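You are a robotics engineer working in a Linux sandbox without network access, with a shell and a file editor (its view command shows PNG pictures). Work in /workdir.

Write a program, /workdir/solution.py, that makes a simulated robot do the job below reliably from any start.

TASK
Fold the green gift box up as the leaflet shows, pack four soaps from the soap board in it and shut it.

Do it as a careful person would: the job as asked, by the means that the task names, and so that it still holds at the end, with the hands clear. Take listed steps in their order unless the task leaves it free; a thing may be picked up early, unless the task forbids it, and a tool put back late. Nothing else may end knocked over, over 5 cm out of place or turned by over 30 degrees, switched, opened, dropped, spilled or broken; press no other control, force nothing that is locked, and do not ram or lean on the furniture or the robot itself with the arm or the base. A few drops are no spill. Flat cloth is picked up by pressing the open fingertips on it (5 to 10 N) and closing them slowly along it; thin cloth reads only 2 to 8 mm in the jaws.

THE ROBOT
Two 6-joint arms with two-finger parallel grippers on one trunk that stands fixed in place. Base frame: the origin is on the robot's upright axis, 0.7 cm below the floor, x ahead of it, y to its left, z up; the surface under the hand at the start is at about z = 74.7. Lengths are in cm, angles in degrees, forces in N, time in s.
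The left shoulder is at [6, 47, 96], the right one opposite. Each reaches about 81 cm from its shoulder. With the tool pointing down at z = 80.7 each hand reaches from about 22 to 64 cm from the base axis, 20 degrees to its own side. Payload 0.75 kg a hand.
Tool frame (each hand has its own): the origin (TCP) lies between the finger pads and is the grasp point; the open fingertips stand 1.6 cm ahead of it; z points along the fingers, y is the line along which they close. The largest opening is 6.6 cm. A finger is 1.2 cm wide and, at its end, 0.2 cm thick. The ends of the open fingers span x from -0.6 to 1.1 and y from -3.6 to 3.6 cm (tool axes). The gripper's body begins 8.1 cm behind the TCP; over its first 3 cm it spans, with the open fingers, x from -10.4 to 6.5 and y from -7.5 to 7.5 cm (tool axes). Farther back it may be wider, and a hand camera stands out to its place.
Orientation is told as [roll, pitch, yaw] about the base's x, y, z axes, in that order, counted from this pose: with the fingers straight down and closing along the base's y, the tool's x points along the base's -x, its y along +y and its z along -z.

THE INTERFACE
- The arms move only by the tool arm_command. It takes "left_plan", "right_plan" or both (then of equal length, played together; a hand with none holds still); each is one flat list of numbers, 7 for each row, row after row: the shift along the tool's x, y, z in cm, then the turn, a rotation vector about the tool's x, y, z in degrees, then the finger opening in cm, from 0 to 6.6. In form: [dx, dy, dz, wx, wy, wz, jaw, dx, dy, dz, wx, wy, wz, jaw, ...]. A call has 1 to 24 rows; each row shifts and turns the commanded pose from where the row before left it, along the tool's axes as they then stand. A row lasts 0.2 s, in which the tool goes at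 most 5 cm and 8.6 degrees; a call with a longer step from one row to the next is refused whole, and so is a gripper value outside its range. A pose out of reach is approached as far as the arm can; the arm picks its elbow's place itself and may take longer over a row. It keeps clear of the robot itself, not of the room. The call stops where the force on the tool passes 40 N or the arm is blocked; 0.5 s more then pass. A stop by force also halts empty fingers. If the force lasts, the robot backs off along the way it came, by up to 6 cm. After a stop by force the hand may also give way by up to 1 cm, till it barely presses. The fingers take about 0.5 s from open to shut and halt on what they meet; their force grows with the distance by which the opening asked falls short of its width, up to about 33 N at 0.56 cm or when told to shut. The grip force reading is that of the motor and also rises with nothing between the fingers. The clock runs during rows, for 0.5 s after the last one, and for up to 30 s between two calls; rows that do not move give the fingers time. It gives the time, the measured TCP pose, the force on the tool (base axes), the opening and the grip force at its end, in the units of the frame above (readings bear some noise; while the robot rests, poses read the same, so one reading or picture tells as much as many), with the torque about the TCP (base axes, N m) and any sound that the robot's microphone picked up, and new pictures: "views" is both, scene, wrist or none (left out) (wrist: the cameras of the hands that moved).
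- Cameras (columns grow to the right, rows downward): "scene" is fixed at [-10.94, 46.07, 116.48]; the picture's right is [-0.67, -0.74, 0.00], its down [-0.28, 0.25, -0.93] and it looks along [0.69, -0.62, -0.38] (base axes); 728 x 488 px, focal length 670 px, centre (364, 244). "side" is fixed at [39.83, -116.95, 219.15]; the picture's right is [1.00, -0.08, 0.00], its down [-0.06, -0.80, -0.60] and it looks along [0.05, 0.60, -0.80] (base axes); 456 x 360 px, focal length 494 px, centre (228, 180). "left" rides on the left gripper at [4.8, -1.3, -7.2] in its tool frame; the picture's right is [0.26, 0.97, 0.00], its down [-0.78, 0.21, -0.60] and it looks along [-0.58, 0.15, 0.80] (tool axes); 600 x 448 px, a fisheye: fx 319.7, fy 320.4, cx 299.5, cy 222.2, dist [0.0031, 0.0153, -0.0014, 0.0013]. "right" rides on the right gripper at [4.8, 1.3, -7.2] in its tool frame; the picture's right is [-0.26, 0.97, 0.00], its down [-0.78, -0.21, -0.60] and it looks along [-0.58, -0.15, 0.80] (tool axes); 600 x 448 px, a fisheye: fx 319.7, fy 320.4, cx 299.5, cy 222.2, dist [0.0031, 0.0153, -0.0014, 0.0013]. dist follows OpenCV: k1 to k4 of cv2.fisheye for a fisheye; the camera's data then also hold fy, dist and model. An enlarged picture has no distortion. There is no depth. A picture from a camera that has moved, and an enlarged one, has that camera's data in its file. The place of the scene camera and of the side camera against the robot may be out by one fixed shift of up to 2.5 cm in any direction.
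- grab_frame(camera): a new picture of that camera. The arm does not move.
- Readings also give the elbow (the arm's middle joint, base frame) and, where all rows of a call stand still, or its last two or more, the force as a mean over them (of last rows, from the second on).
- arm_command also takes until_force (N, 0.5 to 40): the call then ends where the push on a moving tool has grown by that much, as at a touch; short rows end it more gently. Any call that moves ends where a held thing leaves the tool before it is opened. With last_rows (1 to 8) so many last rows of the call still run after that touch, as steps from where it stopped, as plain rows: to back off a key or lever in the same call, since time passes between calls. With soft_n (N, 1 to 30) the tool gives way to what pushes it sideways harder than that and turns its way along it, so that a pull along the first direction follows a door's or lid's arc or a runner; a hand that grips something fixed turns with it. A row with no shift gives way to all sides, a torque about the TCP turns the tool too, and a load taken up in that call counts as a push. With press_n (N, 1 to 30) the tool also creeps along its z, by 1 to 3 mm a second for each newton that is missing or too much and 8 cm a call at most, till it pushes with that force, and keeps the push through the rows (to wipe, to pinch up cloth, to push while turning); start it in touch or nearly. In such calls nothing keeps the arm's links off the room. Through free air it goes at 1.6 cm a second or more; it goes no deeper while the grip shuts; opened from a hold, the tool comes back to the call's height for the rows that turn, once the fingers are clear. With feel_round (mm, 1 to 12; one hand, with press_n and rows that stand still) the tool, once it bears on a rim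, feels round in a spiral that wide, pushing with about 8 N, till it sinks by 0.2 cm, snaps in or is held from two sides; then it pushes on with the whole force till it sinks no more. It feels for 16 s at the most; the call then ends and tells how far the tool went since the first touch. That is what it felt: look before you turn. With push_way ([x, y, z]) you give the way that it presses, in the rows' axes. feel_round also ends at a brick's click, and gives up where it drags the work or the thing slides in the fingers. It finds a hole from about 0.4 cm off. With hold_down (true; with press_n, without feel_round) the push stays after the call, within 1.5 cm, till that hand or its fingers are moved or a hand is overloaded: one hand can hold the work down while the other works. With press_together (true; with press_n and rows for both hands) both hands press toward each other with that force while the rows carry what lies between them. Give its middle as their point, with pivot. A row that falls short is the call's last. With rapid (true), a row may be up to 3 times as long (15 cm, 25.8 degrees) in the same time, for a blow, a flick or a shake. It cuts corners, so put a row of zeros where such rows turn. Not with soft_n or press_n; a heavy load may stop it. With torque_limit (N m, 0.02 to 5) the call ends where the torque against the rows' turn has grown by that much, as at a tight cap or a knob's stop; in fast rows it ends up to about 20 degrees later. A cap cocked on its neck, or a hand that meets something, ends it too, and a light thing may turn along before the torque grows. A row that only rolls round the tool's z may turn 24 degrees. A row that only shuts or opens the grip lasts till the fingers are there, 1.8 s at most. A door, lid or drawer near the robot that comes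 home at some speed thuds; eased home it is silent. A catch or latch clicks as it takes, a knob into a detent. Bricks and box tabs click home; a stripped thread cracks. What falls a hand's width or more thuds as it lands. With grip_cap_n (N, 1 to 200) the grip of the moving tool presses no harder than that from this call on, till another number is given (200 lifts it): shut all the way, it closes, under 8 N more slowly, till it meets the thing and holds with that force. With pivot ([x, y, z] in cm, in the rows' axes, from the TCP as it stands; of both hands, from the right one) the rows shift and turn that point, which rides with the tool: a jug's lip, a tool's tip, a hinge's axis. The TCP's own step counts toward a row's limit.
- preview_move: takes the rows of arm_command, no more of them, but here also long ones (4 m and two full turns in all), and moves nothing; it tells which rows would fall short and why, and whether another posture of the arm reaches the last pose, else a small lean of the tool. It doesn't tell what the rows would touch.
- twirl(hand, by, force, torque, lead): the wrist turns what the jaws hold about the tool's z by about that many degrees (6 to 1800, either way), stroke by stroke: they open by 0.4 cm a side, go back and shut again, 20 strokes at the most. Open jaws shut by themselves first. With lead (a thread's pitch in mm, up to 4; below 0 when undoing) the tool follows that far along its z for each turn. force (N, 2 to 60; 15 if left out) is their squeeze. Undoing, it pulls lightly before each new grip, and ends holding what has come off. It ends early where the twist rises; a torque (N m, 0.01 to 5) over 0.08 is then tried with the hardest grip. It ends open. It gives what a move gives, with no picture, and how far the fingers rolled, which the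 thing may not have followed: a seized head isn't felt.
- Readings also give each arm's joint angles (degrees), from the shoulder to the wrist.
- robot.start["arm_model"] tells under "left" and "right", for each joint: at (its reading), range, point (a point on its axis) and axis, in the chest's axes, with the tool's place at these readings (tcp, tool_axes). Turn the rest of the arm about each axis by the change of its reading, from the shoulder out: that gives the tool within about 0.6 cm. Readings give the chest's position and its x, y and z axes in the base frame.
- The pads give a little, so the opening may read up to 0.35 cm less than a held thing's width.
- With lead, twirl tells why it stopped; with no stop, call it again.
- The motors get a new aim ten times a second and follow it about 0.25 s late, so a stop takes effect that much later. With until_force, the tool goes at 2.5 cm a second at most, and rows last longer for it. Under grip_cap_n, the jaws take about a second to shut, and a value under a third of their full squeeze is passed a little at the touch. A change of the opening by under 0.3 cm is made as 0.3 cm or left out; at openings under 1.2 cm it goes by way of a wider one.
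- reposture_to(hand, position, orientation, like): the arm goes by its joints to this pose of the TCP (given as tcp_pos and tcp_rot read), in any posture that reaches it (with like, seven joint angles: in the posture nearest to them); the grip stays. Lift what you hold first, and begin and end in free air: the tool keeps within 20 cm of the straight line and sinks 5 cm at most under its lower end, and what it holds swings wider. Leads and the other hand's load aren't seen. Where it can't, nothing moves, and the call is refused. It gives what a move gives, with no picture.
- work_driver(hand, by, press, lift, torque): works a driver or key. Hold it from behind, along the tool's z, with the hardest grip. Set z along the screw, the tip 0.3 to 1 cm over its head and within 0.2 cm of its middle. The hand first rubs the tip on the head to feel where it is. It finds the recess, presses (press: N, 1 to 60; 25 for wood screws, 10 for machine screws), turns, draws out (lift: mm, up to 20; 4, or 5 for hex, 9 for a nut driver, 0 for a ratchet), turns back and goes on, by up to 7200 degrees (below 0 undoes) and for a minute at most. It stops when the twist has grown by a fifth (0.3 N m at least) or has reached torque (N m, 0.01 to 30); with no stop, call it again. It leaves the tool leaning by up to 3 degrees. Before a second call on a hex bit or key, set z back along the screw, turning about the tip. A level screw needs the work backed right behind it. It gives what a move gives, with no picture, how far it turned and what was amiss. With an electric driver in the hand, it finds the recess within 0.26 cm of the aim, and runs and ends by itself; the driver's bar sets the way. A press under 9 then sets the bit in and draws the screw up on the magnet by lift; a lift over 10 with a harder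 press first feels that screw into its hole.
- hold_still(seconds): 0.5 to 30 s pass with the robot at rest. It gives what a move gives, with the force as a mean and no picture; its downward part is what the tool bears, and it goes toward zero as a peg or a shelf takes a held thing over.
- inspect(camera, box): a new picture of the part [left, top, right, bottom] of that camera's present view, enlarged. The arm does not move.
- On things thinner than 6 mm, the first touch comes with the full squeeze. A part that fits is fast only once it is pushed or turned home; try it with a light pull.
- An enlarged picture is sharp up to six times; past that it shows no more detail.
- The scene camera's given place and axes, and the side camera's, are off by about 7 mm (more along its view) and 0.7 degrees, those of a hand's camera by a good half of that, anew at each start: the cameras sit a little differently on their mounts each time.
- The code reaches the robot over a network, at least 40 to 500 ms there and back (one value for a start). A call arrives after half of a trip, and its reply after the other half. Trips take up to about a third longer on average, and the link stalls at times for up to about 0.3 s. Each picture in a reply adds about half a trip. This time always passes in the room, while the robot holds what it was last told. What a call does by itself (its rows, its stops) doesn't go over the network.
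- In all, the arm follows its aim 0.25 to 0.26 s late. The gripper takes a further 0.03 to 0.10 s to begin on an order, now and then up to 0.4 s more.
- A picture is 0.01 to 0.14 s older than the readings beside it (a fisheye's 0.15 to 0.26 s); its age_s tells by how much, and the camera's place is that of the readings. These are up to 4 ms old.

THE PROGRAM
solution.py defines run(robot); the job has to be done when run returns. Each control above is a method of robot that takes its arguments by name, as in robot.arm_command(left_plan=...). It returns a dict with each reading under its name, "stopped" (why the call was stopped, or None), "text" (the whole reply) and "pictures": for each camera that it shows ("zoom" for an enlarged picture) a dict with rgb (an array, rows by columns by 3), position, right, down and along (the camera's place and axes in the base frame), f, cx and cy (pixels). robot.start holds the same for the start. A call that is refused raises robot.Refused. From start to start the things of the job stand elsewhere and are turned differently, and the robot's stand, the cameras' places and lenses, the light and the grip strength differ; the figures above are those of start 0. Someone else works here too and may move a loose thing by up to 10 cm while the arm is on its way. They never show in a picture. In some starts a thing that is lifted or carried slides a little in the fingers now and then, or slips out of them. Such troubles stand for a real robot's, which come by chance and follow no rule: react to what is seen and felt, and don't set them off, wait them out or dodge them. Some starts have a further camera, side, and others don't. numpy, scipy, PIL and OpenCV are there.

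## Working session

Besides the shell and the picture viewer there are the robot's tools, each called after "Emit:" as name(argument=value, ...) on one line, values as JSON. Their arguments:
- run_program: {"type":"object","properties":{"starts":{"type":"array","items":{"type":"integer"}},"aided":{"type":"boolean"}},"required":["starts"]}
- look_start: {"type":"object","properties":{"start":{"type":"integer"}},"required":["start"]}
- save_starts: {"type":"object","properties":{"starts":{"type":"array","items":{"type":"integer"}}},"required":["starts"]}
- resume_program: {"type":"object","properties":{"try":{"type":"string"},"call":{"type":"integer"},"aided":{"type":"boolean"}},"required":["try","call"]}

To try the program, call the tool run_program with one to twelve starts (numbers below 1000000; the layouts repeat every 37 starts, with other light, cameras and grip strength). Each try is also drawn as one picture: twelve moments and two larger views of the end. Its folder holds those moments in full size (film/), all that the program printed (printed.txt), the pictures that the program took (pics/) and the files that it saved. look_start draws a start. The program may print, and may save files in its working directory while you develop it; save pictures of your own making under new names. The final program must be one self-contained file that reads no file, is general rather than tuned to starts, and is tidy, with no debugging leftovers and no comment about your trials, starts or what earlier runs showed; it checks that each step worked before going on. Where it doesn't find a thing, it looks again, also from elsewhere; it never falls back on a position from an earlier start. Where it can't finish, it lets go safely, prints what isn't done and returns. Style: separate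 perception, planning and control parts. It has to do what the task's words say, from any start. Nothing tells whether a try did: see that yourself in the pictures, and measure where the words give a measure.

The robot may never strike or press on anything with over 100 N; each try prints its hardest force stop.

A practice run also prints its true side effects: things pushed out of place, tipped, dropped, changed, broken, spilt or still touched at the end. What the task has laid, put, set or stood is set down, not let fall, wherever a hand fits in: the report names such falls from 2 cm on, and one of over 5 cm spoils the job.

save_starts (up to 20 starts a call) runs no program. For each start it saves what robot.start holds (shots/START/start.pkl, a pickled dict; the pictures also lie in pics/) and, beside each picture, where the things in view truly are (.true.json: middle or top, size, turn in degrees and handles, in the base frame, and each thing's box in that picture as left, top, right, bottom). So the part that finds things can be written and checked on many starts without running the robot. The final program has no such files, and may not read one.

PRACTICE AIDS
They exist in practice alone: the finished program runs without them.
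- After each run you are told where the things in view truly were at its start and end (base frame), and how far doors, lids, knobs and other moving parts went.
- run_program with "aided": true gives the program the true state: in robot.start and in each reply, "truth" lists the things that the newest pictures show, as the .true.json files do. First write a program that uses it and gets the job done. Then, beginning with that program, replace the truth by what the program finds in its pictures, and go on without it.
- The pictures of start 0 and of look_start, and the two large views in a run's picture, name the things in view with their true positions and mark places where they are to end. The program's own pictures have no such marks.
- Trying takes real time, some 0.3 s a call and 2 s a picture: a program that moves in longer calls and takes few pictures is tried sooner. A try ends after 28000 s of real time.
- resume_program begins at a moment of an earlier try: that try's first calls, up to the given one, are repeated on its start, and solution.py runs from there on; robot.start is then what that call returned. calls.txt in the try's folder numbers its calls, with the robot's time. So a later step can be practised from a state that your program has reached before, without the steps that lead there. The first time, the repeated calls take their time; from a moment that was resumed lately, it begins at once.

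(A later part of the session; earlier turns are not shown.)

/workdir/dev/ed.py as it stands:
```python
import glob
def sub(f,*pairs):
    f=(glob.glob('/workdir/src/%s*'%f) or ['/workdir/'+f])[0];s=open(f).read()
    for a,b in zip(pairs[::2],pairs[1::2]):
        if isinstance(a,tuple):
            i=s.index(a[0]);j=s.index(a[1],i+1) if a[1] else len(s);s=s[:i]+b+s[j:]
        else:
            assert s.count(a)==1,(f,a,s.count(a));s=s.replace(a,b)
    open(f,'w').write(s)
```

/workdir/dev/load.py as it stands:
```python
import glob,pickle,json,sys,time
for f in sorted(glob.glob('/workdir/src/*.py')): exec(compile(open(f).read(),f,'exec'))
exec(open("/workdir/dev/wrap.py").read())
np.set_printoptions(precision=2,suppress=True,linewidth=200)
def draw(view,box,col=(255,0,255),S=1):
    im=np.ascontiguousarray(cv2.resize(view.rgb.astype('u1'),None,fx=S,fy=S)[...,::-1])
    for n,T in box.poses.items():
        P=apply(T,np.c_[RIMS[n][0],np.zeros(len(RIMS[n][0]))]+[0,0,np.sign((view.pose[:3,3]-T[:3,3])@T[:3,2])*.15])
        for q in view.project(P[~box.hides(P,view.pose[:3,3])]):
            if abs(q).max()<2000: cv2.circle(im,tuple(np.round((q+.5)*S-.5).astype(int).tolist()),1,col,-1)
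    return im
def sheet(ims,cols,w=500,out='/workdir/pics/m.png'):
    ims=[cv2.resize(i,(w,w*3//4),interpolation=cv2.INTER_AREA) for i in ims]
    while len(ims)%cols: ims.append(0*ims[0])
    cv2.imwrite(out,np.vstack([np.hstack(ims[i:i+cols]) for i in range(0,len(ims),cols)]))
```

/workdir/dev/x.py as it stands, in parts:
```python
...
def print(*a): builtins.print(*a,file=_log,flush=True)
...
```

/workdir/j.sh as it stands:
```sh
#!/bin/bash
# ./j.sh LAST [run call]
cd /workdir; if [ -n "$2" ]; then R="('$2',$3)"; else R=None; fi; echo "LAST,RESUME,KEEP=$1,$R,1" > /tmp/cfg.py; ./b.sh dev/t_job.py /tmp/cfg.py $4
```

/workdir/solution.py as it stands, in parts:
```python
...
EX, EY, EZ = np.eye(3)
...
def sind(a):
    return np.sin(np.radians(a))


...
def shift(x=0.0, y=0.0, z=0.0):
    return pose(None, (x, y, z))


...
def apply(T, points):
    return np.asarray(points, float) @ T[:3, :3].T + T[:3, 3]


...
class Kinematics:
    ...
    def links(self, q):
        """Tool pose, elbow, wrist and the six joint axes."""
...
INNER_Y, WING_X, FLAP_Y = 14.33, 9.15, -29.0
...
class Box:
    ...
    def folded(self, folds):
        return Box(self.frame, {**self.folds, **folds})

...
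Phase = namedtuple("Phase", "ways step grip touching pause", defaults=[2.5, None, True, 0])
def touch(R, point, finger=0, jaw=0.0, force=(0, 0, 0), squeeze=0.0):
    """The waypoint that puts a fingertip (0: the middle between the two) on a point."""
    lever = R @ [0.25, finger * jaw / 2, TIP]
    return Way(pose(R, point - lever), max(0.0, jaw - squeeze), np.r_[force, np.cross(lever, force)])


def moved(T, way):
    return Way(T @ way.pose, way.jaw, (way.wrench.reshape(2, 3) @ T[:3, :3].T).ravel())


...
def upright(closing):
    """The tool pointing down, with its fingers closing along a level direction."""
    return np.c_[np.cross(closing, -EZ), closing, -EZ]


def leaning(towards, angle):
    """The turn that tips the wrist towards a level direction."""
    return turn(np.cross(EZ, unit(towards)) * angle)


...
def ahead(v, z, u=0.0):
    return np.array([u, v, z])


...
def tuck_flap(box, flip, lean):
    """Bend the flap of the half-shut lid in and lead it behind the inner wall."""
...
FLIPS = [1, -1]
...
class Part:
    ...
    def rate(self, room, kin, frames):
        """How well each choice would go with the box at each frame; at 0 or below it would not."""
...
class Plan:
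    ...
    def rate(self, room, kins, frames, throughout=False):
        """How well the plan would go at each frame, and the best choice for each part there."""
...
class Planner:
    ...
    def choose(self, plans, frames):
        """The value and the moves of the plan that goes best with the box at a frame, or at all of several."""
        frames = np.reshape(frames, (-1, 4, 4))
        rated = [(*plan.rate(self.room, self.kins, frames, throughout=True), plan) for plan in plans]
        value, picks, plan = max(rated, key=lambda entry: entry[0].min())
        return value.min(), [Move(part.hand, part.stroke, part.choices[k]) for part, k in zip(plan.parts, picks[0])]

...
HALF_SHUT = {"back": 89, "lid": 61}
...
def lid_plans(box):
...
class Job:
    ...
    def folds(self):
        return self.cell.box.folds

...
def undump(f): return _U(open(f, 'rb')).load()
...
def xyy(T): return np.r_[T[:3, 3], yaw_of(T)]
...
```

```bash
cd /workdir && cat src/10_geometry.py | sed -n 1,185p | grep -v '^$' | head -170; grep -v '^$' src/20_box.py
```

```text
import re
from collections import deque, namedtuple
from contextlib import suppress
from itertools import product
import cv2
import numpy as np
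from scipy import ndimage
from scipy.spatial import ConvexHull
from scipy.spatial.transform import Rotation
# ======================================================================================
# Geometry (cm and degrees; a pose is a 4 x 4 matrix)
# ======================================================================================
EX, EY, EZ = np.eye(3)
DOWN = np.diag([-1.0, 1.0, -1.0])
HANDS = ("left", "right")
OUTWARD = {"left": 1, "right": -1}
def other_hand(hand):
    return HANDS[hand == "left"]
def sind(a):
    return np.sin(np.radians(a))
def cosd(a):
    return np.cos(np.radians(a))
def atand(y, x):
    return np.degrees(np.arctan2(y, x))
def wrap(a):
    return (a + 180.0) % 360.0 - 180.0
def length(v):
    return np.linalg.norm(v, axis=-1)
def unit(v):
    v = np.asarray(v, float)
    return v / (length(v)[..., None] + 1e-12)
def turn(vector):
    """Rotation matrix of a rotation vector."""
    x, y, z = np.radians(vector)
    angle = (x * x + y * y + z * z) ** 0.5 + 1e-12
    k = np.array([[0, -z, y], [z, 0, -x], [-y, x, 0]]) / angle
    return np.eye(3) + np.sin(angle) * k + (1 - np.cos(angle)) * k @ k
def turn_vector(rotation):
    return Rotation.from_matrix(rotation).as_rotvec(degrees=True)
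def pose(rotation=None, place=(0, 0, 0)):
    T = np.eye(4)
    if rotation is not None:
        T[:3, :3] = rotation
    T[:3, 3] = place
    return T
def shift(x=0.0, y=0.0, z=0.0):
    return pose(None, (x, y, z))
def flat_pose(x, y, yaw, z=0.0):
    return pose(turn(EZ * yaw), (x, y, z))
def yaw_of(T):
    return atand(T[1, 0], T[0, 0])
def about(point, vector):
    """The rigid motion that turns by a rotation vector about a point."""
    R = turn(vector)
    return pose(R, np.asarray(point) - R @ point)
def inverse(T):
    return pose(T[:3, :3].T, -T[:3, :3].T @ T[:3, 3])
def apply(T, points):
    return np.asarray(points, float) @ T[:3, :3].T + T[:3, 3]
def apply_each(poses, points):
    return points @ np.swapaxes(poses[..., :3, :3], -1, -2) + poses[..., None, :3, 3]
def blend(A, B, t):
    R = A[:3, :3] @ turn(turn_vector(A[:3, :3].T @ B[:3, :3]) * t)
    return pose(R, A[:3, 3] * (1 - t) + B[:3, 3] * t)
def separation(A, B):
    """Distance and angle between two poses."""
    cosine = (np.trace(A[:3, :3].T @ B[:3, :3]) - 1) / 2
    return length(A[:3, 3] - B[:3, 3]), np.degrees(np.arccos(np.clip(cosine, -1, 1)))
class Kinematics:
    """One six-joint arm. Joint angles are counted as for the right arm."""
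    JOINTS = [0, 1, 3, 4, 5, 6]
    def __init__(self, start, hand):
        model = start["arm_model"][hand]
        points = np.array(model["point"])
        self.sign = np.array([1, 1, 1, 1, 1, 1] if hand == "right" else [-1, 1, 1, -1, 1, -1])
        self.limits = np.sort(np.array(model["range"])[self.JOINTS] * self.sign[:, None])
        self.shoulder = points[1] + np.round(start["chest position"], 1)
        upper = points[3] - points[1]
        self.upper = length(upper)
        self.fore = length(points[5] - points[3])
        self.hand = length(points[5] - model["tcp"])
        heading = model["at"][0] * self.sign[0]
        self.crook = atand(upper @ turn(EZ * heading)[:, 0], upper[2]) - model["at"][1]
    def links(self, q):
        """Tool pose, elbow, wrist and the six joint axes."""
        waist = turn(EZ * q[0])
        lean = q[1] + self.crook
        elbow = self.shoulder + waist @ [sind(lean), 0, cosd(lean)] * self.upper
        fore = waist @ turn(EY * (q[1] + q[2]))
        wrist = elbow + fore[:, 2] * self.fore
        rolled = fore @ turn(EZ * q[3])
        tool = rolled @ turn(EY * q[4]) @ turn(EZ * q[5])
        axes = np.array([EZ, waist[:, 1], waist[:, 1], fore[:, 2], rolled[:, 1], tool[:, 2]])
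        return pose(tool, wrist + tool[:, 2] * self.hand), elbow, wrist, axes
    def forward(self, q):
        return self.links(q)[0]
    def skeleton(self, q):
        """Points along the upper arm and the forearm, down to the gripper's body."""
        T, elbow, wrist, _ = self.links(q)
        joints = [self.shoulder - 15 * EZ, self.shoulder, elbow, wrist, apply(T, -15 * EZ)]
        return np.linspace(joints[:-1], joints[1:], 12).reshape(-1, 3)
    def jacobian(self, q):
        """Shift of the TCP and turn of the tool for one degree of each joint."""
        T, elbow, wrist, axes = self.links(q)
        centres = np.array([self.shoulder, self.shoulder, elbow, wrist, wrist, wrist])
        return np.c_[np.radians(np.cross(axes, T[:3, 3] - centres)), axes].T
    def postures(self, poses):
        """Joint angles, with the wrist bent downward, and the reach to spare for any number of poses."""
        d = poses[..., :3, 3] - poses[..., :3, 2] * self.hand - self.shoulder
        cosine = (length(d) ** 2 - self.upper ** 2 - self.fore ** 2) / (2 * self.upper * self.fore)
        bend = np.degrees(np.arccos(np.clip(cosine, -1, 1)))
        lean = atand(length(d[..., :2]), d[..., 2]) - atand(self.fore * sind(bend), self.upper + self.fore * cosd(bend))
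        heading = atand(d[..., 1], d[..., 0])
        x, y, z = np.moveaxis(poses[..., :3, :3], (-2, -1), (0, 1))
        x, y = x * cosd(heading) + y * sind(heading), y * cosd(heading) - x * sind(heading)
        x, z = x * cosd(lean + bend) - z * sind(lean + bend), x * sind(lean + bend) + z * cosd(lean + bend)
        wrist = atand(y[2], x[2]), atand(np.hypot(x[2], y[2]), z[2]), atand(z[1], -z[0])
        q = np.stack([heading, lean - self.crook, bend + self.crook, *wrist], -1)
        return q, self.upper + self.fore - length(d)
    def solve(self, T):
        return self.postures(T)[0]
class Solid:
    """A convex body, given by its corners."""
    def __init__(self, corners):
        self.corners = np.array(list(corners), float)
        self.planes = np.unique(np.round(ConvexHull(self.corners).equations, 3), axis=0)
    def distance(self, points):
        return (np.tensordot(self.planes[:, :3], points, (1, -1)).T + self.planes[:, 3]).T.max(0)
# ======================================================================================
# The gift box: panels and creases, as they lie in the flat blank
# ======================================================================================
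# The box's frame is in the middle of its floor: x runs along the front wall, y towards it.
CARD = 0.3
SIDE_X, EAR_Y, FRONT_Y, WALL = 9.65, 7.82, 8.15, 5.52
INNER_Y, WING_X, FLAP_Y = 14.33, 9.15, -29.0
SOAP = np.array([6.8, 4.4, 2.0])
class Panel:
    """A convex piece of card, hinged to its parent. Its cut edge is an open polyline."""
    def __init__(self, name, parent, pivot, outward, corners, cuts=None):
        self.name, self.parent = name, parent
        self.pivot, self.outward = np.r_[pivot, 0.0], np.r_[outward, 0.0]
        self.axis = np.cross(self.outward, EZ)
        self.corners = np.array(corners, float)
        self.middle = self.corners.mean(0)
        self.normals = self._normals(self.corners, np.roll(self.corners, -1, 0))
        self.bounds = (self.normals * self.corners).sum(1)
        self.cuts = [np.array(c, float) for c in ([corners] if cuts is None else cuts)]
    def _normals(self, starts, ends):
        normals = unit(ends - starts)[:, ::-1] * [1, -1]
        return normals * np.sign(((starts - self.middle) * normals).sum())
    def outside(self, points):
        """How far points of the panel's plane lie outside its outline."""
        return (points[..., :2] @ self.normals.T - self.bounds).max(-1)
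    def rim(self, step):
        """Points along the cut edges and the crease, with their outward directions."""
        points, normals = [], []
        for line in self.cuts + ([self.corners[[-1, 0]]] if self.parent else []):
            for a, b, normal in zip(line, line[1:], self._normals(line[:-1], line[1:])):
                count = int(length(b - a) / step - 0.5)
                points += list(np.linspace(a, b, count + 2)[1:-1])
                normals += [normal] * count
        return np.reshape(points, (-1, 2)), np.reshape(normals, (-1, 2))
    def outline(self, step):
        """Points all round the panel."""
        sides = zip(self.corners, np.roll(self.corners, -1, 0))
        points = np.vstack([np.linspace(a, b, int(length(b - a) / step) + 1, endpoint=False) for a, b in sides])
        return np.c_[points, np.zeros(len(points))]
    def surface(self, step):
        """Points spread over the panel."""
        low, high = self.corners.min(0) + 0.25, self.corners.max(0) - 0.25
        axes = [np.linspace(a, b, int((b - a) / step + 1.7)) for a, b in zip(low, high)]
        points = np.stack(np.meshgrid(*axes, [0.0]), -1).reshape(-1, 3)
        return points[self.outside(points) < 0.1]
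def make_panels():
    def strip(name, parent, y0, y1, half):
        corners = [(half, y0), (half, y1), (-half, y1), (-half, y0)]
        return Panel(name, parent, (0, y0), (0, np.sign(y1 - y0)), corners, [corners[:2], corners[2:]])
    def mirrored(half):
        return half + [(-x, y) for x, y in half[::-1]]
    top = FRONT_Y + WALL
    inner = [(9.36, INNER_Y), (9.08, 19.68)]
    tabs = [(6.95, 19.68), (6.95, 19.98), (3.8, 19.98), (3.8, 19.68)]
    panels = [
        Panel("floor", None, (0, 0), (0, 1), mirrored([(SIDE_X, -FRONT_Y), (SIDE_X, FRONT_Y)]), []),
        strip("front", "floor", FRONT_Y, top, 9.8),
        strip("top", "front", top, INNER_Y, 9.4),
        Panel("inner", "top", (0, INNER_Y), (0, 1), mirrored(inner), [mirrored(inner + tabs)]),
        strip("back", "floor", -FRONT_Y, -top, 9.6),
        Panel("lid", "back", (0, -top), (0, -1), mirrored([(WING_X, -top), (WING_X, FLAP_Y)]), []),
        Panel("flap", "lid", (0, FLAP_Y), (0, -1), mirrored([(8.62, FLAP_Y), (7.48, -33.5)]))]
    side = np.array([(SIDE_X, -7.85), (15.11, -7.85), (15.11, 7.85), (SIDE_X, 7.85)])
    ear = np.array([(9.97, EAR_Y), (9.97, 13.82), (13.91, 13.82), (14.92, 11.82), (14.92, EAR_Y)])
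    wing = np.array([(WING_X, -14.3), (9.9, -14.42), (10.9, -14.95), (11.86, -16.0), (12.88, -17.6),
                     (13.79, -19.45), (13.79, -26.4), (WING_X, -28.2)])
    for s in (-1, 1):
        panels.append(Panel(("side", s), "floor", (s * SIDE_X, 0), (s, 0), side * [s, 1]))
        panels.append(Panel(("wing", s), "lid", (s * WING_X, -22.9), (s, 0), wing * [s, 1]))
        panels += [Panel(("ear", s, t), ("side", s), (s * 12.45, t * EAR_Y), (0, t), ear * [s, t]) for t in (-1, 1)]
    return {p.name: p for p in panels}
PANELS = make_panels()
CREASES = [name for name in PANELS if name != "floor"]
def lineage(name):
    """The creases between the floor and a panel."""
    return [] if name == "floor" else [name] + lineage(PANELS[name].parent)
class Box:
    """Where the box is and how far each crease is folded."""
    def __init__(self, frame, folds=None):
        self.frame = frame
        self.folds = {**dict.fromkeys(CREASES, 0.0), **(folds or {})}
        self.poses = {"floor": frame}
        for name in CREASES:
            p = PANELS[name]
            self.poses[name] = self.poses[p.parent] @ about(p.pivot, p.axis * self.folds[name])
    def folded(self, folds):
        return Box(self.frame, {**self.folds, **folds})
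    def placed(self, frame):
        return Box(frame, self.folds)
    def surface(self, step):
        return np.vstack([apply(T, PANELS[name].surface(step)) for name, T in self.poses.items()])
    def outlines(self, step):
        return np.vstack([apply(T, PANELS[name].outline(step)) for name, T in self.poses.items()])
    def hides(self, points, eye):
        """Which points the card hides from an eye."""
        hidden = np.zeros(len(points), bool)
        for name, T in self.poses.items():
            local, viewer = apply(inverse(T), points), apply(inverse(T), eye)
            share = local[:, 2] / (local[:, 2] - viewer[2] + 1e-9)
            crossing = local + share[:, None] * (viewer - local)
            hidden |= (share > 0) & (share < 1) & (PANELS[name].outside(crossing) < 0.15)
        return hidden
```

```bash
cd /workdir && grep -v '^$' src/30_vision.py | sed -n 110,300p; cat dev/t_job.py
```

```text
    levels, level_of = np.unique(np.round(points[:, 2] / 1.5), return_inverse=True)
    cells = np.arange(-span - 38, span + 39.0)
    grid = np.stack(np.meshgrid(cells, cells, levels * 1.5, indexing="ij"), -1) + centre
    votes, seen = np.zeros(grid.shape[:3]), np.full(grid.shape[:3], 0.3)
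    for view in views:
        rgb = view.colours(view.project(grid))
        votes += np.where(is_green(rgb), 1.0, -0.3) * ~is_dark(rgb)
        seen += ~is_dark(rgb)
    cell, yaw, score = best_match(votes / seen, 38, points, level_of, turns)
    return box.placed(flat_pose(*(cell - span + centre[:2]), yaw, centre[2])), score
RIMS = {name: panel.rim(0.5) for name, panel in PANELS.items()}
RIM_CREASES = np.vstack([np.tile([c in lineage(name) for c in CREASES], (len(RIMS[name][0]), 1)) for name in PANELS])
def find_steps(view, pixels, ways, reach):
    """How far along each way from each pixel the green ends, where it clearly does."""
    along = np.arange(-reach - 2.5, reach + 2.6, 0.5)
    rgb = view.colours(pixels[:, None] + ways[:, None] * along[:, None])
    green, excess = is_green(rgb), rgb[..., 1] - rgb[..., 0]
    beyond = rgb[:, 10:]
    plain = ~green[:, 10:] & (~is_dark(beyond) | (beyond[..., 0] > 1.35 * beyond[..., 2] + 3))
    drop = (excess[:, 4:-6] - excess[:, 6:-4]) * (green[:, :-10] & plain)
    along = along[5:-5]
    peak = np.clip((drop * (1 - 0.5 * np.abs(along) / reach)).argmax(1), 1, len(along) - 2)
    before, at, after = (drop[np.arange(len(peak)), peak + k] for k in (-1, 0, 1))
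    found = (at > 3) & (at >= np.maximum(before, after)) & (np.minimum(before, after) > 0)
    return along[peak] + 0.25 * (before - after) / np.minimum(before - 2 * at + after, -1e-6), found
def find_edges(view, box, reach, wanted):
    """The wanted rim points near which the view shows an edge: index, place, miss (pixels) and its slope."""
    eye = view.pose[:3, 3]
    points, outward, tangents = [], [], []
    for name, T in box.poses.items():
        places, normals = RIMS[name]
        face = np.sign((eye - T[:3, 3]) @ T[:3, 2]) * CARD / 2
        points.append(apply(T, np.c_[places, np.full(len(places), face)]))
        outward.append(normals @ T[:3, :2].T)
        tangents.append(np.cross(T[:3, 2], outward[-1]))
    points, outward, tangents = (np.vstack(a)[wanted] for a in (points, outward, tangents))
    pixels = view.project(points)
    motion = np.stack([view.project(points + 0.01 * e) - pixels for e in np.eye(3)], -1) / 0.01
    ways = unit(np.einsum("nij,nj->ni", motion, tangents))[:, ::-1] * [1, -1]
    slopes = np.einsum("ni,nij->nj", ways, motion)
    facing = (slopes * outward).sum(1)
    ways, slopes = ways * np.sign(facing)[:, None], slopes * np.sign(facing)[:, None]
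    misses, found = find_steps(view, pixels, ways, reach)
    found &= view.shows(pixels) & (np.abs(facing) > 1.5) & ~box.hides(points, eye)
    return np.flatnonzero(wanted)[found], points[found], misses[found], slopes[found]
def box_sensitivity(box, index, points, slopes):
    """How the misses of rim points change with the box's place, its yaw and its creases."""
    pivots = [(box.frame[:3, 3], EZ)]
    pivots += [(apply(box.poses[c], PANELS[c].pivot), box.poses[c][:3, :3] @ PANELS[c].axis) for c in CREASES]
    turning = np.radians(np.array([np.cross(points - pivot, slopes) @ axis for pivot, axis in pivots]).T)
    turning[:, 1:] *= RIM_CREASES[index]
    return np.c_[slopes, turning]
def rims_beyond(creases):
    return RIM_CREASES[:, [c in creases for c in CREASES]].any(1)
def fit_box(views, box, reaches, loose=None, ignored=(), height_doubt=1e-3):
    """Fit the box's edges and the cameras' corrections to the views.
    loose tells by how many degrees creases may be off; panels beyond the ignored creases
    are left out. Gives the box and the number of edge points that agree with it.
    """
    cameras = list({id(v.camera): v.camera for v in views}.values())
    first = np.r_[box.frame[:3, 3], yaw_of(box.frame), [box.folds[c] for c in CREASES]]
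    doubt = np.r_[1.5, 1.5, height_doubt, 6, [(loose or {}).get(c, 1e-3) for c in CREASES]]
    count = len(first)
    state = np.r_[first, np.ravel([c.correction for c in cameras])]
    first = np.r_[first, np.ravel([c.usual for c in cameras])]
    doubt = np.r_[doubt, np.ravel([c.doubt for c in cameras])]
    for reach in reaches:
        normal, pull, support = np.diag(doubt ** -2.0), (first - state) / doubt ** 2, 0
        for view in views:
            scale = reach if view.camera.arm else max(2.5, reach / 2)
            index, points, misses, slopes = find_edges(view, box, scale, ~rims_beyond(ignored))
            J = np.zeros((len(misses), len(state)))
            J[:, :count] = box_sensitivity(box, index, points, slopes)
            J[:, count + 12 * cameras.index(view.camera) + np.arange(12)] = view.sensitivity(points, slopes)
            weights = 1 / (1 + (4 * misses / scale) ** 2) ** 1.5 / (0.3 * scale) ** 2
            normal += J.T @ (J * weights[:, None])
            pull += J.T @ (misses * weights)
            support += int((np.abs(misses) < 1.5).sum())
        state = state + np.linalg.solve(normal, pull)
        box = Box(flat_pose(*state[:2], state[3], state[2]), dict(zip(CREASES, state[4:count])))
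        for camera, correction in zip(cameras, state[count:].reshape(-1, 12)):
            camera.correct(correction)
    return box, support
OUTLINES = {name: panel.outline(1.5) for name, panel in PANELS.items()}
def silhouette(view, box, names=PANELS):
    mask = np.zeros(view.size[::-1], np.uint8)
    for name in names:
        pixels = np.clip(view.project(apply(box.poses[name], OUTLINES[name])), -5000, 5000)
        cv2.fillPoly(mask, [np.round(pixels * 8).astype(np.int32)], 1, shift=3)
    return mask > 0
def green_votes(view):
    """1 where a view shows card, -1 for the table, -0.7 for other things and 0 where the robot may hide card."""
    image, patch = view.image, np.ones((5, 5), np.uint8)
    green = cv2.morphologyEx(is_green(image).astype(np.uint8), cv2.MORPH_CLOSE, patch)
    hidden = cv2.dilate(is_dark(image).astype(np.uint8), patch)
    return np.select([green > 0, hidden > 0, shows_wood(view)], [1, 0, -1], -0.7)
def cut_edge_shown(view, box, name):
    """How many rim points of a panel a view shows end on: as the brown of the cut, with green on either side."""
    eye, T, (places, normals) = view.pose[:3, 3], box.poses[name], RIMS[name]
    points, outward = places @ T[:3, :2].T + T[:3, 3], normals @ T[:3, :2].T
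    rgb = view.colours(view.project(points[:, None] + np.outer([0, -0.5, 0.5], T[:3, 2])))
    brown = ((unit(eye - points) * outward).sum(1) > 0.6) & (rgb[:, 0, 0] > rgb[:, 0, 1])
    return (is_green(rgb[brown, 1:]).mean(1) ** 2) @ ~box.hides((points + 0.2 * outward)[brown], eye)
def read_crease(votes, box, crease, low, high):
    """The box with that angle of one crease at which silhouette and edges agree best with the views."""
    moving = [name for name in PANELS if crease in lineage(name)]
    pivot, axis = apply(box.poses[crease], PANELS[crease].pivot), box.poses[crease][:3, :3] @ PANELS[crease].axis
    guesses = [box.folded({crease: angle}) for angle in np.arange(low, high + 1, 2.0)]
    scores = np.array([-abs(guess.folds[crease] - box.folds[crease]) / 20 for guess in guesses])
    for view, vote in votes.items():
        vote, scale = vote * ~silhouette(view, box, set(PANELS) - set(moving)), view.scale(pivot)
        for i, guess in enumerate(guesses):
            edges = find_edges(view, guess, max(1.5, 0.2 * scale), rims_beyond([crease]))[1]
            scores[i] += vote[silhouette(view, guess, moving)].sum() / scale ** 2
            scores[i] += 0.3 * (length(np.cross(edges - pivot, axis)) > 0.5).sum()
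            scores[i] += 2 * sum(cut_edge_shown(view, guess, name) for name in moving)
    return guesses[scores.argmax()]
def agreement(votes, box):
    """How much the box's silhouettes and the patches of card that they touch have in common."""
    common, either = 0, 100
    for view, vote in votes.items():
        mask, patches = silhouette(view, box), ndimage.label(vote > 0)[0]
        touched = np.isin(patches, np.unique(patches[mask])) & (vote > 0)
        common += (touched & mask).sum()
        either += (touched | mask & (vote == -1)).sum()
    return common / either
def disagrees(view, box):
    seen = green_votes(view)[silhouette(view, box)]
    return (seen == -1).sum() > 0.08 * (seen != 0).sum() + 300
def track_box(views, box, changed, fast):
    """Find the box again, or None. changed gives the range of each crease whose angle is open; the fast ones are known."""
    votes = {view: green_votes(view) for view in views}
    loose = {c: 2.5 for c in CREASES if c in changed or (box.folds[c] > 4 and c not in ("top", *fast))}
    halfway = box.folded({crease: np.mean(span) for crease, span in changed.items()})
    for moved_far, guess in product((False, True), [box, halfway] if changed else [box]):
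        for view in views:
            view.camera.correct(view.camera.usual)
        if moved_far:
            guess, _ = search_box(views, guess, box.frame[:3, 3], 16, np.arange(0, 360, 4))
        for _ in range(3):
            before = guess.frame
            guess, _ = fit_box(views, guess, (30, 18, 10, 6), ignored=changed)
            for crease in list(changed) * min(2, len(changed)):
                guess = read_crease(votes, guess, crease, *changed[crease])
            guess, support = fit_box(views, guess, (8, 5, 3, 3), loose)
            if separation(before, guess.frame)[0] < 0.3:
                break
        if support >= 25 and agreement(votes, guess) > 0.9:
            return guess
    for view in views:
        view.camera.correct(view.camera.usual)
    return None
def find_blank(views, centre, span):
    """Find the flat blank and calibrate the cameras on it, or None. Its edges tell which way round it lies."""
    def calibrate(guess):
        for view in views:
            view.camera.correct(view.camera.usual)
        return fit_box(views, guess, (50, 40, 30, 20, 12, 8, 4, 3, 3), height_doubt=1.0)
    for _ in range(2):
        one, score = search_box(views, Box(np.eye(4)), centre, span, np.arange(0, 360, 4.0))
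        balance_colours(views, one)
    if score < 0.5:
        return None
    other, _ = search_box(views, one, one.frame[:3, 3], 18, yaw_of(one.frame) + np.arange(168, 193, 4))
    return calibrate(max(one, other, key=lambda guess: calibrate(guess)[1]))[0]
import os
_seen = {}; TQ = []
def changes():
    o = {short(c): round(a) for c, a in SPY.folds.items()}
    if SPY.frame is not None: o['B'] = str(xyy(SPY.frame).round(1)[[0, 1, 3]]); o['tilt'] = SPY.tilt
    new = ' '.join(f'{k}={v}' for k, v in o.items() if _seen.get(k, 0) != v); _seen.update(o); return new
def hook(cls, name):
    def deco(f):
        old = getattr(cls, name); setattr(cls, name, lambda s, *a, **k: f(old, s, *a, **k))
    return deco
@hook(Driver, '_send')
def _(old, s, rows, grip):
    try: return old(s, rows, grip)
    finally:
        for h in rows:
            a = s.arms[h]; TQ.append((h, a.kin.solve(a.commanded) + a._lag_model(a.aim)[:, :6] @ a.state[:6], a.joints, a.kin.jacobian(a.joints), a.force, np.array(SPY.r[h + '_moment']), a.wrench))
            a = s.arms[h]; B = JOB.cell.box.frame if JOB.cell.box else np.eye(4)
            log(' ', SPY.n, h[0], 'at', apply(inverse(B), apply(a.pose, [.25, 0, TIP])).round(1), 'e', ((a.pose[:3, 3] - a.way.pose[:3, 3]) @ B[:3, :3]).round(1), 'F', (a.force @ B[:3, :3]).round().astype(int), 'gap', a.gap, '/%.1f' % a.jaw, SPY.r[h + '_finger_force'], changes())
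@hook(Driver, 'view')
def _(old, s, name):
    v = old(s, name); VIEWS.append(v); return v
@hook(Cell, 'look')
def _(old, s, *hands, more=()):
    VIEWS[:] = more; before = s.box, dict(s.unsure); t = time.process_time()
    try: return old(s, *hands, more=more)
    except Upset: log('LOOK FAILED'); raise
    finally:
        if KEEP: dump((VIEWS, before, s.box, SPY.frame, dict(SPY.folds)), 'look%04d.pkl' % SPY.n)
        err = '' if SPY.frame is None or not hasattr(JOB, 'W') else (xyy(s.box.frame) - xyy(JOB.W @ SPY.frame))[[0, 1, 3]].round(1)
        log('LOOK', SPY.n, xyy(s.box.frame)[[0, 1, 3]].round(1), err, *[f'{short(c)}={a:.0f}' + (f'({SPY.folds[c]:.0f})' if c in SPY.folds else '') for c, a in s.box.folds.items() if c in before[1] or abs(a - SPY.folds.get(c, a)) > 6 and c not in LOCKED], '%.0fs' % (time.process_time() - t))
@hook(Cell, 'begin')
def _(old, s, move, *a, **k):
    log('BEGIN', SPY.n, move.hand, move.stroke.__name__, {k: v for k, v in move.choice.items() if k != 'states'}); return old(s, move, *a, **k)
@hook(Cell, 'recover')
def _(old, s):
    log('RECOVER', SPY.n, traceback.format_exc().splitlines()[-1]); return old(s)
@hook(Cell, 'slide')
def _(old, s, path):
    log('SLIDE', xyy(path[0]).round(1), xyy(path[-1]).round(1)); return old(s, path)
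def soap_error(s):
    t = [apply(JOB.W, x['centre']) for x in SPY.soaps] if hasattr(JOB, 'W') else []
    p = apply(s.frame, EZ * s.size[2] / 2)
    return min((p - x for x in t), key=length).round(1) if t else ''
_find = find_soaps
def find_soaps(views, room, box):
    t = time.process_time(); r = _find(views, room, box)
    if hasattr(JOB, 'W'): dump((views, box, JOB.cell.room, [dict(centre=apply(JOB.W, x['centre']), yaw=x['yaw']) for x in SPY.soaps]), 'sv%04d.pkl' % SPY.n)
    log('SOAPS', SPY.n, *[f'{xyy(inverse(box.frame) @ x.frame).round(1)}{soap_error(x)}' for x in r], '%.0fs' % (time.process_time() - t)); return r
@hook(Cell, 'see_soap')
def _(old, s, hand, soap):
    VIEWS[:] = []; r = None
    try: r = old(s, hand, soap); return r
    finally:
        dump((VIEWS, s.box, [r or soap], SPY.soaps), 'soaps%04d.pkl' % SPY.n)
        log('SOAP', SPY.n, hand, r and xyy(inverse(soap.frame) @ r.frame).round(1), r and soap_error(r))
@hook(Job, 'carry')
def _(old, s, soap, c, b):
    log('CARRY', SPY.n, c.hand, xyy(soap.frame).round(), xyy(c.place).round(), c.choice); return old(s, soap, c, b)
def snapshot():
    c = JOB.cell; keep = c.room, c.planner, c.__dict__.pop('views', None); c.room = c.planner = None
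    dump((JOB, STEP, HOME), 'st%04d.pkl' % SPY.n); c.room, c.planner, _ = keep
@hook(Cell, 'prepare')
def _(old, s, plans):
    snapshot(); log('PREPARE', SPY.n); return old(s, plans)
def run(robot):
    global SPY, JOB, STEP, HOME, VIEWS
    SPY = Spy(robot); VIEWS = []; t0 = time.time()
    if RESUME:
        d = '/workdir/runs/' + RESUME[0]; JOB, STEP, HOME = undump(d + '/st%04d.pkl' % RESUME[1]); HOME = HOME or d; SPY.n = RESUME[1]
        c = JOB.cell; c.room = undump(HOME + '/cell.pkl')[0].room; c.planner = Planner(c.room, {h: a.kin for h, a in c.arms.items()})
        J = Job(SPY)
        for o, n in [(JOB, J), (c, J.cell), (c.driver, J.driver)] + [(c.arms[h], J.cell.arms[h]) for h in HANDS]: o.__dict__.update({**n.__dict__, **o.__dict__})
    else: JOB, STEP, HOME = Job(SPY), 0, None
    try:
        while STEP < min(LAST, len(JOB.steps())):
            what, f, *args = JOB.steps()[STEP]; log('STEP', STEP, SPY.n, what, args, 'real %.0f' % (time.time() - t0)); STEP and snapshot()
            f(*args)
            if STEP == 0:
                if SPY.frame is not None: JOB.W = JOB.cell.box.frame @ inverse(SPY.frame)
                dump((JOB.cell, SPY.frame, SPY.start.get('truth')), 'cell.pkl')
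            STEP += 1
        snapshot(); log('END', SPY.n, 'real %.0f' % (time.time() - t0))
    except Exception: log('FAILED', SPY.n, traceback.format_exc()[-600:])
    pickle.dump(TQ, open('tq.pkl', 'wb')); JOB.cell.let_go()
```

```bash
cd /workdir && grep -v '^$' src/40_room.py | sed -n 1,125p; grep -n "def finger_corners" -A12 src/30_vision.py
```

```text
# ======================================================================================
# Planning: room for the hands
# ======================================================================================
WIDE, TIP = 6.6, 1.6
TRUNK_X, TRUNK_Z = 18.3, 84.3
FINGER = Solid([*product((-0.4, 0.85), (0, 0.2), (TIP,)), *product((-1.4, 1.4), (1.8,), (-1.5,)),
                *product((-2.8, 2.8), (0.7, 2.7), (-4.8,)), *product((-2, 2), (0.7, 2.7), (-7.4,))])
HOUSING = [Solid([*product((-1.7, 1.7), (-7.6, 7.6), (-7.3,)), *product((-3, 3), (-7.6, 7.6), (-9.7,))]),
           Solid(product((3.8, 6.5), (-2.6, 2.6), (-6.9, -9.7))),
           Solid(product((-4, 2.5), (-3.8, 3.8), (-9.7, -22))),
           Solid((x, y, z) for y in (-2.1, 2.1) for x, z in ((-10.4, -9.5), (-11.6, -11.8), (-7.3, -13.7), (-4, -11)))]
PLATFORM = np.array(list(product((15, 12, 9, 6), range(-66, 67, 2), (80,))), float)
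HOUSING_POINTS = np.vstack([solid.corners for solid in HOUSING])
def hand_points(jaws):
    """The corners of the gripper at these openings, in the tool's frame; the fingers come first."""
    one = FINGER.corners + np.asarray(jaws)[..., None, None] * EY / 2
    housing = np.broadcast_to(HOUSING_POINTS, (*np.shape(jaws), *HOUSING_POINTS.shape))
    return np.concatenate([one, one * [1, -1, 1], housing], -2)
def hand_distance(T, jaw, points, fingers=True):
    """How near the gripper comes to any of the points."""
    local = apply(inverse(T), points)
    local = local[length(local - [0, 0, -9]) < 19]
    near = [solid.distance(local).min(initial=5) for solid in HOUSING]
    if fingers:
        local[:, 1] = np.abs(local[:, 1]) - jaw / 2
        near.append(FINGER.distance(local).min(initial=5))
    return min(near)
def finger_corners(jaw):
    return [(FINGER.corners + EY * jaw / 2) * [1, s, 1] for s in (-1, 1)]
def hand_skin(way):
    """Points all over the gripper at a waypoint."""
    pieces = [solid.corners for solid in HOUSING] + finger_corners(way.jaw)
    points = np.vstack([(c[:, None] * share + c * (1 - share)).reshape(-1, 3) for c in pieces for share in (0.25, 0.5)])
    return apply(way.pose, np.unique(np.round(points), axis=0))
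def thickened(points, radius):
    return (points[:, None] + radius * np.vstack([np.eye(3), -np.eye(3)])).reshape(-1, 3)
Way = namedtuple("Way", "pose jaw wrench", defaults=[np.zeros(6)])
Phase = namedtuple("Phase", "ways step grip touching pause", defaults=[2.5, None, True, 0])
def touch(R, point, finger=0, jaw=0.0, force=(0, 0, 0), squeeze=0.0):
    """The waypoint that puts a fingertip (0: the middle between the two) on a point."""
    lever = R @ [0.25, finger * jaw / 2, TIP]
    return Way(pose(R, point - lever), max(0.0, jaw - squeeze), np.r_[force, np.cross(lever, force)])
def moved(T, way):
    return Way(T @ way.pose, way.jaw, (way.wrench.reshape(2, 3) @ T[:3, :3].T).ravel())
def placed_phases(T, phases):
    return [phase._replace(ways=[moved(T, way) for way in phase.ways]) for phase in phases]
def between(a, b, t):
    return Way(blend(a.pose, b.pose, t), a.jaw + (b.jaw - a.jaw) * t, a.wrench + (b.wrench - a.wrench) * t)
def raised(way, height):
    return Way(shift(z=height) @ way.pose, way.jaw)
def pushing(way, force):
    return way._replace(wrench=way.wrench + np.r_[force, 0, 0, 0])
def withdrawn(way, distance):
    return Way(way.pose @ shift(z=-distance), way.jaw)
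def upright(closing):
    """The tool pointing down, with its fingers closing along a level direction."""
    return np.c_[np.cross(closing, -EZ), closing, -EZ]
def leaning(towards, angle):
    """The turn that tips the wrist towards a level direction."""
    return turn(np.cross(EZ, unit(towards)) * angle)
def depth_within(mask):
    return np.where(mask, ndimage.distance_transform_edt(mask) - 0.5, 0.5 - ndimage.distance_transform_edt(~mask))
class Room:
    """The table, and how far each point is from the things on it and from the robot's trunk."""
    def __init__(self, table, top, heights):
        self.table, self.corner = table, MAP_CORNER + EZ * table
        x, y, z = np.indices(MAP_SHAPE) + self.corner[:, None, None, None]
        trunk = (x < TRUNK_X) & (z > table + 2.5) & (z < TRUNK_Z) | (np.hypot(x - 6, np.abs(y) - 47) < 11)
        self.distances = depth_within(~trunk & (z - table > heights[..., None] - 0.5))
        self.depths = depth_within(top)
    def _cells(self, points):
        return tuple(np.moveaxis(np.clip(points - self.corner + 0.5, 0, np.subtract(MAP_SHAPE, 1)).astype(int), -1, 0))
    def clearance(self, points):
        return self.distances[self._cells(points)]
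    def support(self, points):
        """How far points lie inside the table's edge."""
        return self.depths[self._cells(points)[:2]]
    def spare(self, kin, poses, jaw, fingers=True, push=0.0):
        """The room that an arm has at each pose, in cm; below 0 it cannot be there.
        A push is made by aiming deeper, and that aim has to be clear of the trunk as well.
        """
        q, reach = kin.postures(poses)
        joints = np.minimum(q - kin.limits[:, 0], kin.limits[:, 1] - q).min(-1)
        room = np.min([reach - 0.8, (joints - 6) / 4, (q[:, 4] - 12) / 4], 0)
        reached = room > -1
        points = apply_each(poses[reached], hand_points(jaw))
        housing, tips = points[:, -len(HOUSING_POINTS):], points[:, [0, len(FINGER.corners)]]
        footing = np.where(tips[..., 2] < self.table + 0.7, self.support(tips) - 1, 9)
        trunk = np.maximum(housing[..., 0] - TRUNK_X - 0.05 * push, housing[..., 2] - TRUNK_Z - 0.3 * push)
        room[reached] = np.minimum(room[reached], trunk.min(-1) if push else 9)
        room[reached] = np.min([room[reached], footing.min(-1), 4 * (housing[..., 2].min(-1) - self.table - 0.5),
                                self.clearance(points if fingers else housing).min(-1) - 0.3], 0)
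        return room
```

```bash
cd /workdir && grep -v '^$' src/47_planner.py | sed -n 1,125p; ls runs/084_start21/st*.pkl runs/077_start2/st1*.pkl runs/077_start8/st1*.pkl
```

```text
# ======================================================================================
# Planning: which strokes, where the box has to lie for them, and the ways in between
# ======================================================================================
AMPLE = 1.8
FLIPS = [1, -1]
COSTS = {"lean": 1 / 90, "ease": 1 / 50, "along": 1 / 40}
FLOOR_CORNERS = np.array(list(product((-7, 7), (-6, 6), (0,))))
class Part:
    """One hand's share of a step: a stroke, with the values that its options may take."""
    def __init__(self, hand, stroke, box, later=(), fingers=True, **options):
        options = {key: value if isinstance(value, list) else [value] for key, value in options.items()}
        box = box.placed(np.eye(4))
        card = np.vstack([box.folded(folds).surface(1.2) for folds in ({}, *later)]) if later is not None else None
        self.hand, self.stroke, self.fingers = hand, stroke, fingers
        self.choices = [dict(zip(options, values)) for values in product(*options.values())]
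        self.keys, self.holds, self.limits, self.merits = [], [], [], []
        for choice in self.choices:
            phases = stroke(box, **choice)
            keys = self._thinned([way for phase in phases for way in phase.ways])
            self.keys.append(keys)
            self.holds.append(phases[1 if len(phases) < 4 else 2].ways[-1])
            self.limits.append(9.0 if card is None else 3 * min(hand_distance(*key[:2], card, False) for key in keys))
            self.merits.append(max(0.3, 1 - sum(abs(choice[key]) * COSTS[key] for key in choice if key in COSTS)))
    @staticmethod
    def _thinned(ways):
        keys = []
        for way in ways:
            if all(np.dot(separation(way.pose, key.pose), [1, 0.2]) > 2.5 for key in keys):
                keys.append(way)
        return keys + [min(ways, key=lambda way: way.pose[2, 3] + way.wrench[2] / 100)]
    def beside(self, holder):
        """The room between each hold of the other hand and each choice of this one."""
        skins = [hand_skin(hold) for hold in holder.holds]
        return np.array([[min(hand_distance(*key[:2], skin) for key in keys) - 1.0 for keys in self.keys]
                         for skin in skins])
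    def rate(self, room, kin, frames):
        """How well each choice would go with the box at each frame; at 0 or below it would not."""
        values = np.tile(self.limits, (len(frames), 1))
        for value, keys in zip(values.T, self.keys):
            for key in keys:
                alive = value > 0
                spare = room.spare(kin, frames[alive] @ key.pose, key.jaw, self.fingers, max(0, -key.wrench[2]))
                value[alive] = np.minimum(value[alive], spare)
            alive = np.flatnonzero(value > 0)
            rolls = kin.postures(frames[alive, None] @ np.array([key.pose for key in keys[:-1]]))[0][..., 5]
            value[alive[np.abs(np.diff(rolls)).max(-1, initial=0) > 150]] = -1
        return np.minimum(values, np.minimum(1.2 + 0.2 * values, AMPLE)) * self.merits
class Plan:
    """Parts that follow one another; if they go together, each hand keeps its last hold while the other one moves."""
    def __init__(self, *parts, supported=True, together=True):
        self.parts, self.supported, self.links = parts, supported, {}
        for i, part in enumerate(parts):
            holders = [k for k in range(i) if parts[k].hand != part.hand]
            if holders and together:
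                self.links[i] = holders[-1], part.beside(parts[holders[-1]])
    def rate(self, room, kins, frames, throughout=False):
        """How well the plan would go at each frame, and the best choice for each part there."""
        values = [part.rate(room, kins[part.hand], frames) for part in self.parts]
        if throughout:
            values = [value.min(0, keepdims=True) for value in values]
        for i, (holder, gaps) in reversed(self.links.items()):
            follow = np.array([np.minimum(values[i], gap).max(1) for gap in gaps]).T
            values[holder] = np.minimum(values[holder], follow + 0.01 * values[holder] * (follow > 0))
        picks = []
        for i, value in enumerate(values):
            holder, gaps = self.links.get(i, (None, None))
            picks.append((value if gaps is None else np.minimum(value, gaps[picks[holder]])).argmax(1))
        total = np.min([value.max(1) for i, value in enumerate(values) if i not in self.links], 0)
        if self.supported:
            total = np.minimum(total, room.support(apply_each(frames, FLOOR_CORNERS)).min(1))
        return total, np.array(picks).T
Move = namedtuple("Move", "hand stroke choice")
Carry = namedtuple("Carry", "hand place choice")
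def either_way(*frames):
    return [frame @ flat_pose(0, 0, yaw) for frame in frames for yaw in (0, 180)]
class Planner:
    def __init__(self, room, kins):
        self.room, self.kins = room, kins
        self.random = np.random.default_rng(0)
    def choose(self, plans, frames):
        """The value and the moves of the plan that goes best with the box at a frame, or at all of several."""
        frames = np.reshape(frames, (-1, 4, 4))
        rated = [(*plan.rate(self.room, self.kins, frames, throughout=True), plan) for plan in plans]
        value, picks, plan = max(rated, key=lambda entry: entry[0].min())
        return value.min(), [Move(part.hand, part.stroke, part.choices[k]) for part, k in zip(plan.parts, picks[0])]
    def slide_room(self, box, frames):
        """The room that the box has at each of these frames."""
        outline = np.unique(np.round(box.placed(np.eye(4)).outlines(3) * 2), axis=0) / 2
        clearance = np.min([self.room.clearance(apply_each(frames, few)).min(-1) for few in np.array_split(outline, 8)], 0)
        return np.minimum(clearance, self.room.support(apply_each(frames, np.array([[0, -3, 0]])))[..., 0] - 4)
    def leeway(self, box, frames):
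        """The room to ask of these frames at most: a box that touches something has to come away from it at once."""
        travel = length(apply_each(frames, FLOOR_CORNERS) - apply(box.frame, FLOOR_CORNERS)).max(-1)
        return self.slide_room(box, box.frame[None])[0] + 0.5 * np.maximum(0, travel - 2.6)
    def station(self, plans, box):
        """The best place for the box to be slid to, unturned if that will do: its value and the way there."""
        straight = self._station(plans, box, np.zeros(1))
        if straight[0] > 1.05:
            return straight
        turned = self._station(plans, box, np.arange(-100, 101, 5.0))
        return turned if turned[0] > straight[0] + 0.3 else straight
    def _station(self, plans, box, turns):
        ranges = np.arange(-24, 25, 1.5), np.arange(-36, 37, 2.0), turns
        frames = np.tile(np.eye(4), (*map(len, ranges), 1, 1))
        frames[..., :3, :3] = [turn(EZ * yaw) @ box.frame[:3, :3] for yaw in turns]
        frames[..., :3, 3] = box.frame[:3, 3] + np.stack(np.meshgrid(*ranges[:2], [0], indexing="ij"), -1)
        here = tuple(len(r) // 2 for r in ranges)
        room = self.slide_room(box, frames)
        toll = np.where(room >= np.minimum(0.4, self.leeway(box, frames)), 1 + 3 * np.clip(2 - room, 0, 3), np.inf)
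        effort = np.full(toll.shape, np.inf)
        effort[here] = 0
        lengths = length(np.moveaxis(np.indices((3, 3, 3)) - 1, 0, -1))
        for _ in range(45):
            effort = np.minimum(effort, ndimage.grey_erosion(effort, structure=1 - lengths, mode="nearest") + toll)
        cells = np.argwhere(np.isfinite(effort) & (room > 0) | (effort == 0))
        cells = cells[np.argsort(effort[tuple(cells.T)], kind="stable")]
        best = 0, 0, here
        for few in np.array_split(cells, len(cells) // 1500 + 1):
            few = tuple(few.T)
            discount = 1 / (1 + effort[few] / 40)
            if AMPLE * discount[0] < best[0]:
                break
            values = np.max([plan.rate(self.room, self.kins, frames[few])[0] for plan in plans], 0)
            k = (values * discount).argmax()
            best = max(best, (values[k] * discount[k], values[k], tuple(axis[k] for axis in few)))
runs/077_start2/st1069.pkl
runs/077_start8/st1106.pkl
runs/084_start21/st1034.pkl
runs/084_start21/st1072.pkl
runs/084_start21/st1142.pkl
runs/084_start21/st1224.pkl
runs/084_start21/st1271.pkl
runs/084_start21/st1324.pkl
runs/084_start21/st1377.pkl
runs/084_start21/st1430.pkl
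```

```bash
cd /workdir && cp -r src /tmp/src_084 && cat > /tmp/e.py <<'E'
import sys; sys.path.insert(0,'dev')
from ed import sub
sub('45', ('def tuck_flap','def grasp'), '''def tuck_flap(box, flip, lean):
    """Bend the flap of the half-shut lid in by its edge, and lead it behind the inner wall like a shoehorn.

    A push on its face from above would only bring the lid down.
    """
    R = leaning(EY, 20 + lean) @ upright(flip * EX)

    def way(v, z, force=0.0):
        return touch(R, ahead(v, max(z, 6.6)), 0, 3, -EY * force)

    def beside(lid, droop, depth, distance=0.7, force=3.0):
        _, v, z = apply(box.folded({"back": 89, "lid": lid, "flap": droop + 91 - lid}).poses["flap"], [0, FLAP_Y - 4.5, 0])
        return way(v + distance - max(0, depth) * sind(lean), z - depth, force)

    lid = np.clip(box.folds["lid"], 54, 70)
    droop = min(60, box.folds["lid"] + box.folds["flap"] - 91)
    before = beside(lid, droop, 2, 3, 0)
    return [Phase([moved(shift(0, 2, 5), before), before], touching=False),
            Phase([beside(lid, a, 2) for a in np.linspace(droop, 62, 6)] + [beside(lid, 80, 0), beside(lid, 88, -1.2)], 0.4),
            Phase([beside(max(a, lid), 90, -1.4, force=4) for a in (66, 71, 76, 76)], 0.4),
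            Phase([way(9.2, 7.4), way(13, 12)], 1)]


''')
sub('48','tuck_flap, box.folded(HALF_SHUT), None, flip=FLIPS, lean=[0, 10, -10])','tuck_flap, box.folded(HALF_SHUT), flip=FLIPS, lean=[0, 10, 20])')
E
python3 /tmp/e.py; ./j.sh 15; cat dev/plan1.py | head -30; cat > /tmp/p.py <<'E'
import sys; sys.path.insert(0,'/workdir')
import solution as S, numpy as np
from solution import *
for run,call in (('077_start2',1069),('077_start8',1106),('084_start21',1142),('084_start21',1224)):
    d='/workdir/runs/'+run
    S.SPY=None
    J,STEP,HOME=undump(d+'/st%04d.pkl'%call); HOME=HOME or d
    c=J.cell; c.room=undump(HOME+'/cell.pkl')[0].room; kins={h:a.kin for h,a in c.arms.items()}; P=Planner(c.room,kins)
    plans=lid_plans(c.box); v,m=P.choose(plans,c.box.frame)
    print(run,STEP,xyy(c.box.frame).round(),round(v,2),[x.choice for x in m[2:4]], {k:round(c.box.folds[k]) for k in('back','lid','flap')})
    p=plans[0]; print(' rate',p.parts[3].rate(c.room,kins['left'],c.box.frame[None]).round(1),'lim',np.round(p.parts[3].limits,1),'gaps',p.links[3][1].round(1).tolist())
E
timeout 300 python3 /tmp/p.py
```

```text
exec(open('/workdir/dev/load.py').read())
def stages():
    for s in (1,-1):
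        for a in (17,37,82): yield f'side{s}>{a}',lambda b:bend_plans(b,('side',s),172),{('side',s):a}
    for t in (1,-1):
        for s in (1,-1): yield f'ear{s},{t}',lambda b:ear_plans(b,('ear',s,t)),{('ear',s,t):86}
    for a in (17,32): yield 'inner',lambda b:bend_plans(b,'inner',72),{'inner':a}
    yield 'front',front_plans,LOCKED
    for a in (17,37,60): yield f'flap>{a}',lambda b:bend_plans(b,'flap',114),{'flap':a}
    for s in (1,-1):
        for a in (18,39,88,95): yield f'wing{s}>{a}',lambda b:bend_plans(b,('wing',s),176),{('wing',s):a}
    yield 'raise',raise_plans,{'back':14}
    yield 'back',back_plans,{'back':45,'lid':2}
    if 'lid_plans' in globals():
        yield 'slots',packing_plans,{}
        yield 'lid',lid_plans,{}
def sim(c):
    P=c.planner;b=c.box;print(' start',xyy(b.frame)[[0,1,3]].round())
    for name,plans,after in stages():
        t0=time.time();pl=plans(b);o=[]
        for attempt in range(7):
            v,m=P.choose(pl,b.frame)
            if v>1-attempt/7: break
            best,path=P.station(pl,b)
            if best<v+.3 or len(path)<2: o.append('best%.1f'%best);break
            mv,fr=P.leg(b,path,drag_plans(b))
            if not mv: o.append(f'NOLEG{xyy(path[-1]).round()}');break
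            b=b.placed(fr[-1]);o.append('+'.join(x.hand[0]+x.stroke.__name__[-3:] for x in mv)+str(xyy(b.frame)[[0,1,3]].round().astype(int)))
        if o or v<1 or '-v' in sys.argv: print('  ',name,'%.1f'%v,*o,'%.0fs'%(time.time()-t0),*([(x.hand[0],[y for k,y in x.choice.items() if k not in('states','name','top','force')]) for x in m] if '-v' in sys.argv else []),flush=True)
        if name=='slots':
077_start2 14 [ 38. -20.  75. -28.] -2.56 [{'flip': 1}, {'flip': -1, 'lean': 20}] {'back': 33, 'lid': 2, 'flap': 63}
 rate [[-5.9 -4.1 -2.7 -5.7 -3.9 -2.6]] lim [10.7 13.2 14.4  9.4 11.8 13.2] gaps [[3.9, 4.0, 4.0, 4.0, 4.0, 4.0], [3.9, 4.0, 4.0, 4.0, 4.0, 4.0]]
077_start8 14 [ 39. -16.  74.   1.] 0.8 [{'flip': 1}, {'flip': 1, 'lean': 10}] {'back': 35, 'lid': 2, 'flap': 52}
 rate [[0.6 1.6 1.4 1.  1.6 1.4]] lim [10.6 11.3 12.   9.3 10.1 10.8] gaps [[3.9, 4.0, 4.0, 4.0, 4.0, 4.0], [3.9, 4.0, 4.0, 4.0, 4.0, 4.0]]
084_start21 14 [ 38. -19.  75. -25.] -1.31 [{'flip': 1}, {'flip': -1, 'lean': 20}] {'back': 35, 'lid': 1, 'flap': 58}
 rate [[-4.5 -2.8 -1.4 -4.3 -2.6 -1.3]] lim [10.7 12.4 13.1  9.3 11.2 11.9] gaps [[3.9, 4.0, 4.0, 4.0, 4.0, 4.0], [3.9, 4.0, 4.0, 4.0, 4.0, 4.0]]
084_start21 14 [ 41.  -6.  75. -24.] 0.8 [{'flip': 1}, {'flip': -1, 'lean': 10}] {'back': 33, 'lid': 69, 'flap': 20}
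 rate [[1.2 1.5 1.4 1.4 1.5 1.4]] lim [4.  4.7 6.3 4.  4.7 4.9] gaps [[3.9, 4.0, 4.0, 4.0, 4.0, 4.0], [3.9, 4.0, 4.0, 4.0, 4.0, 4.0]]
```

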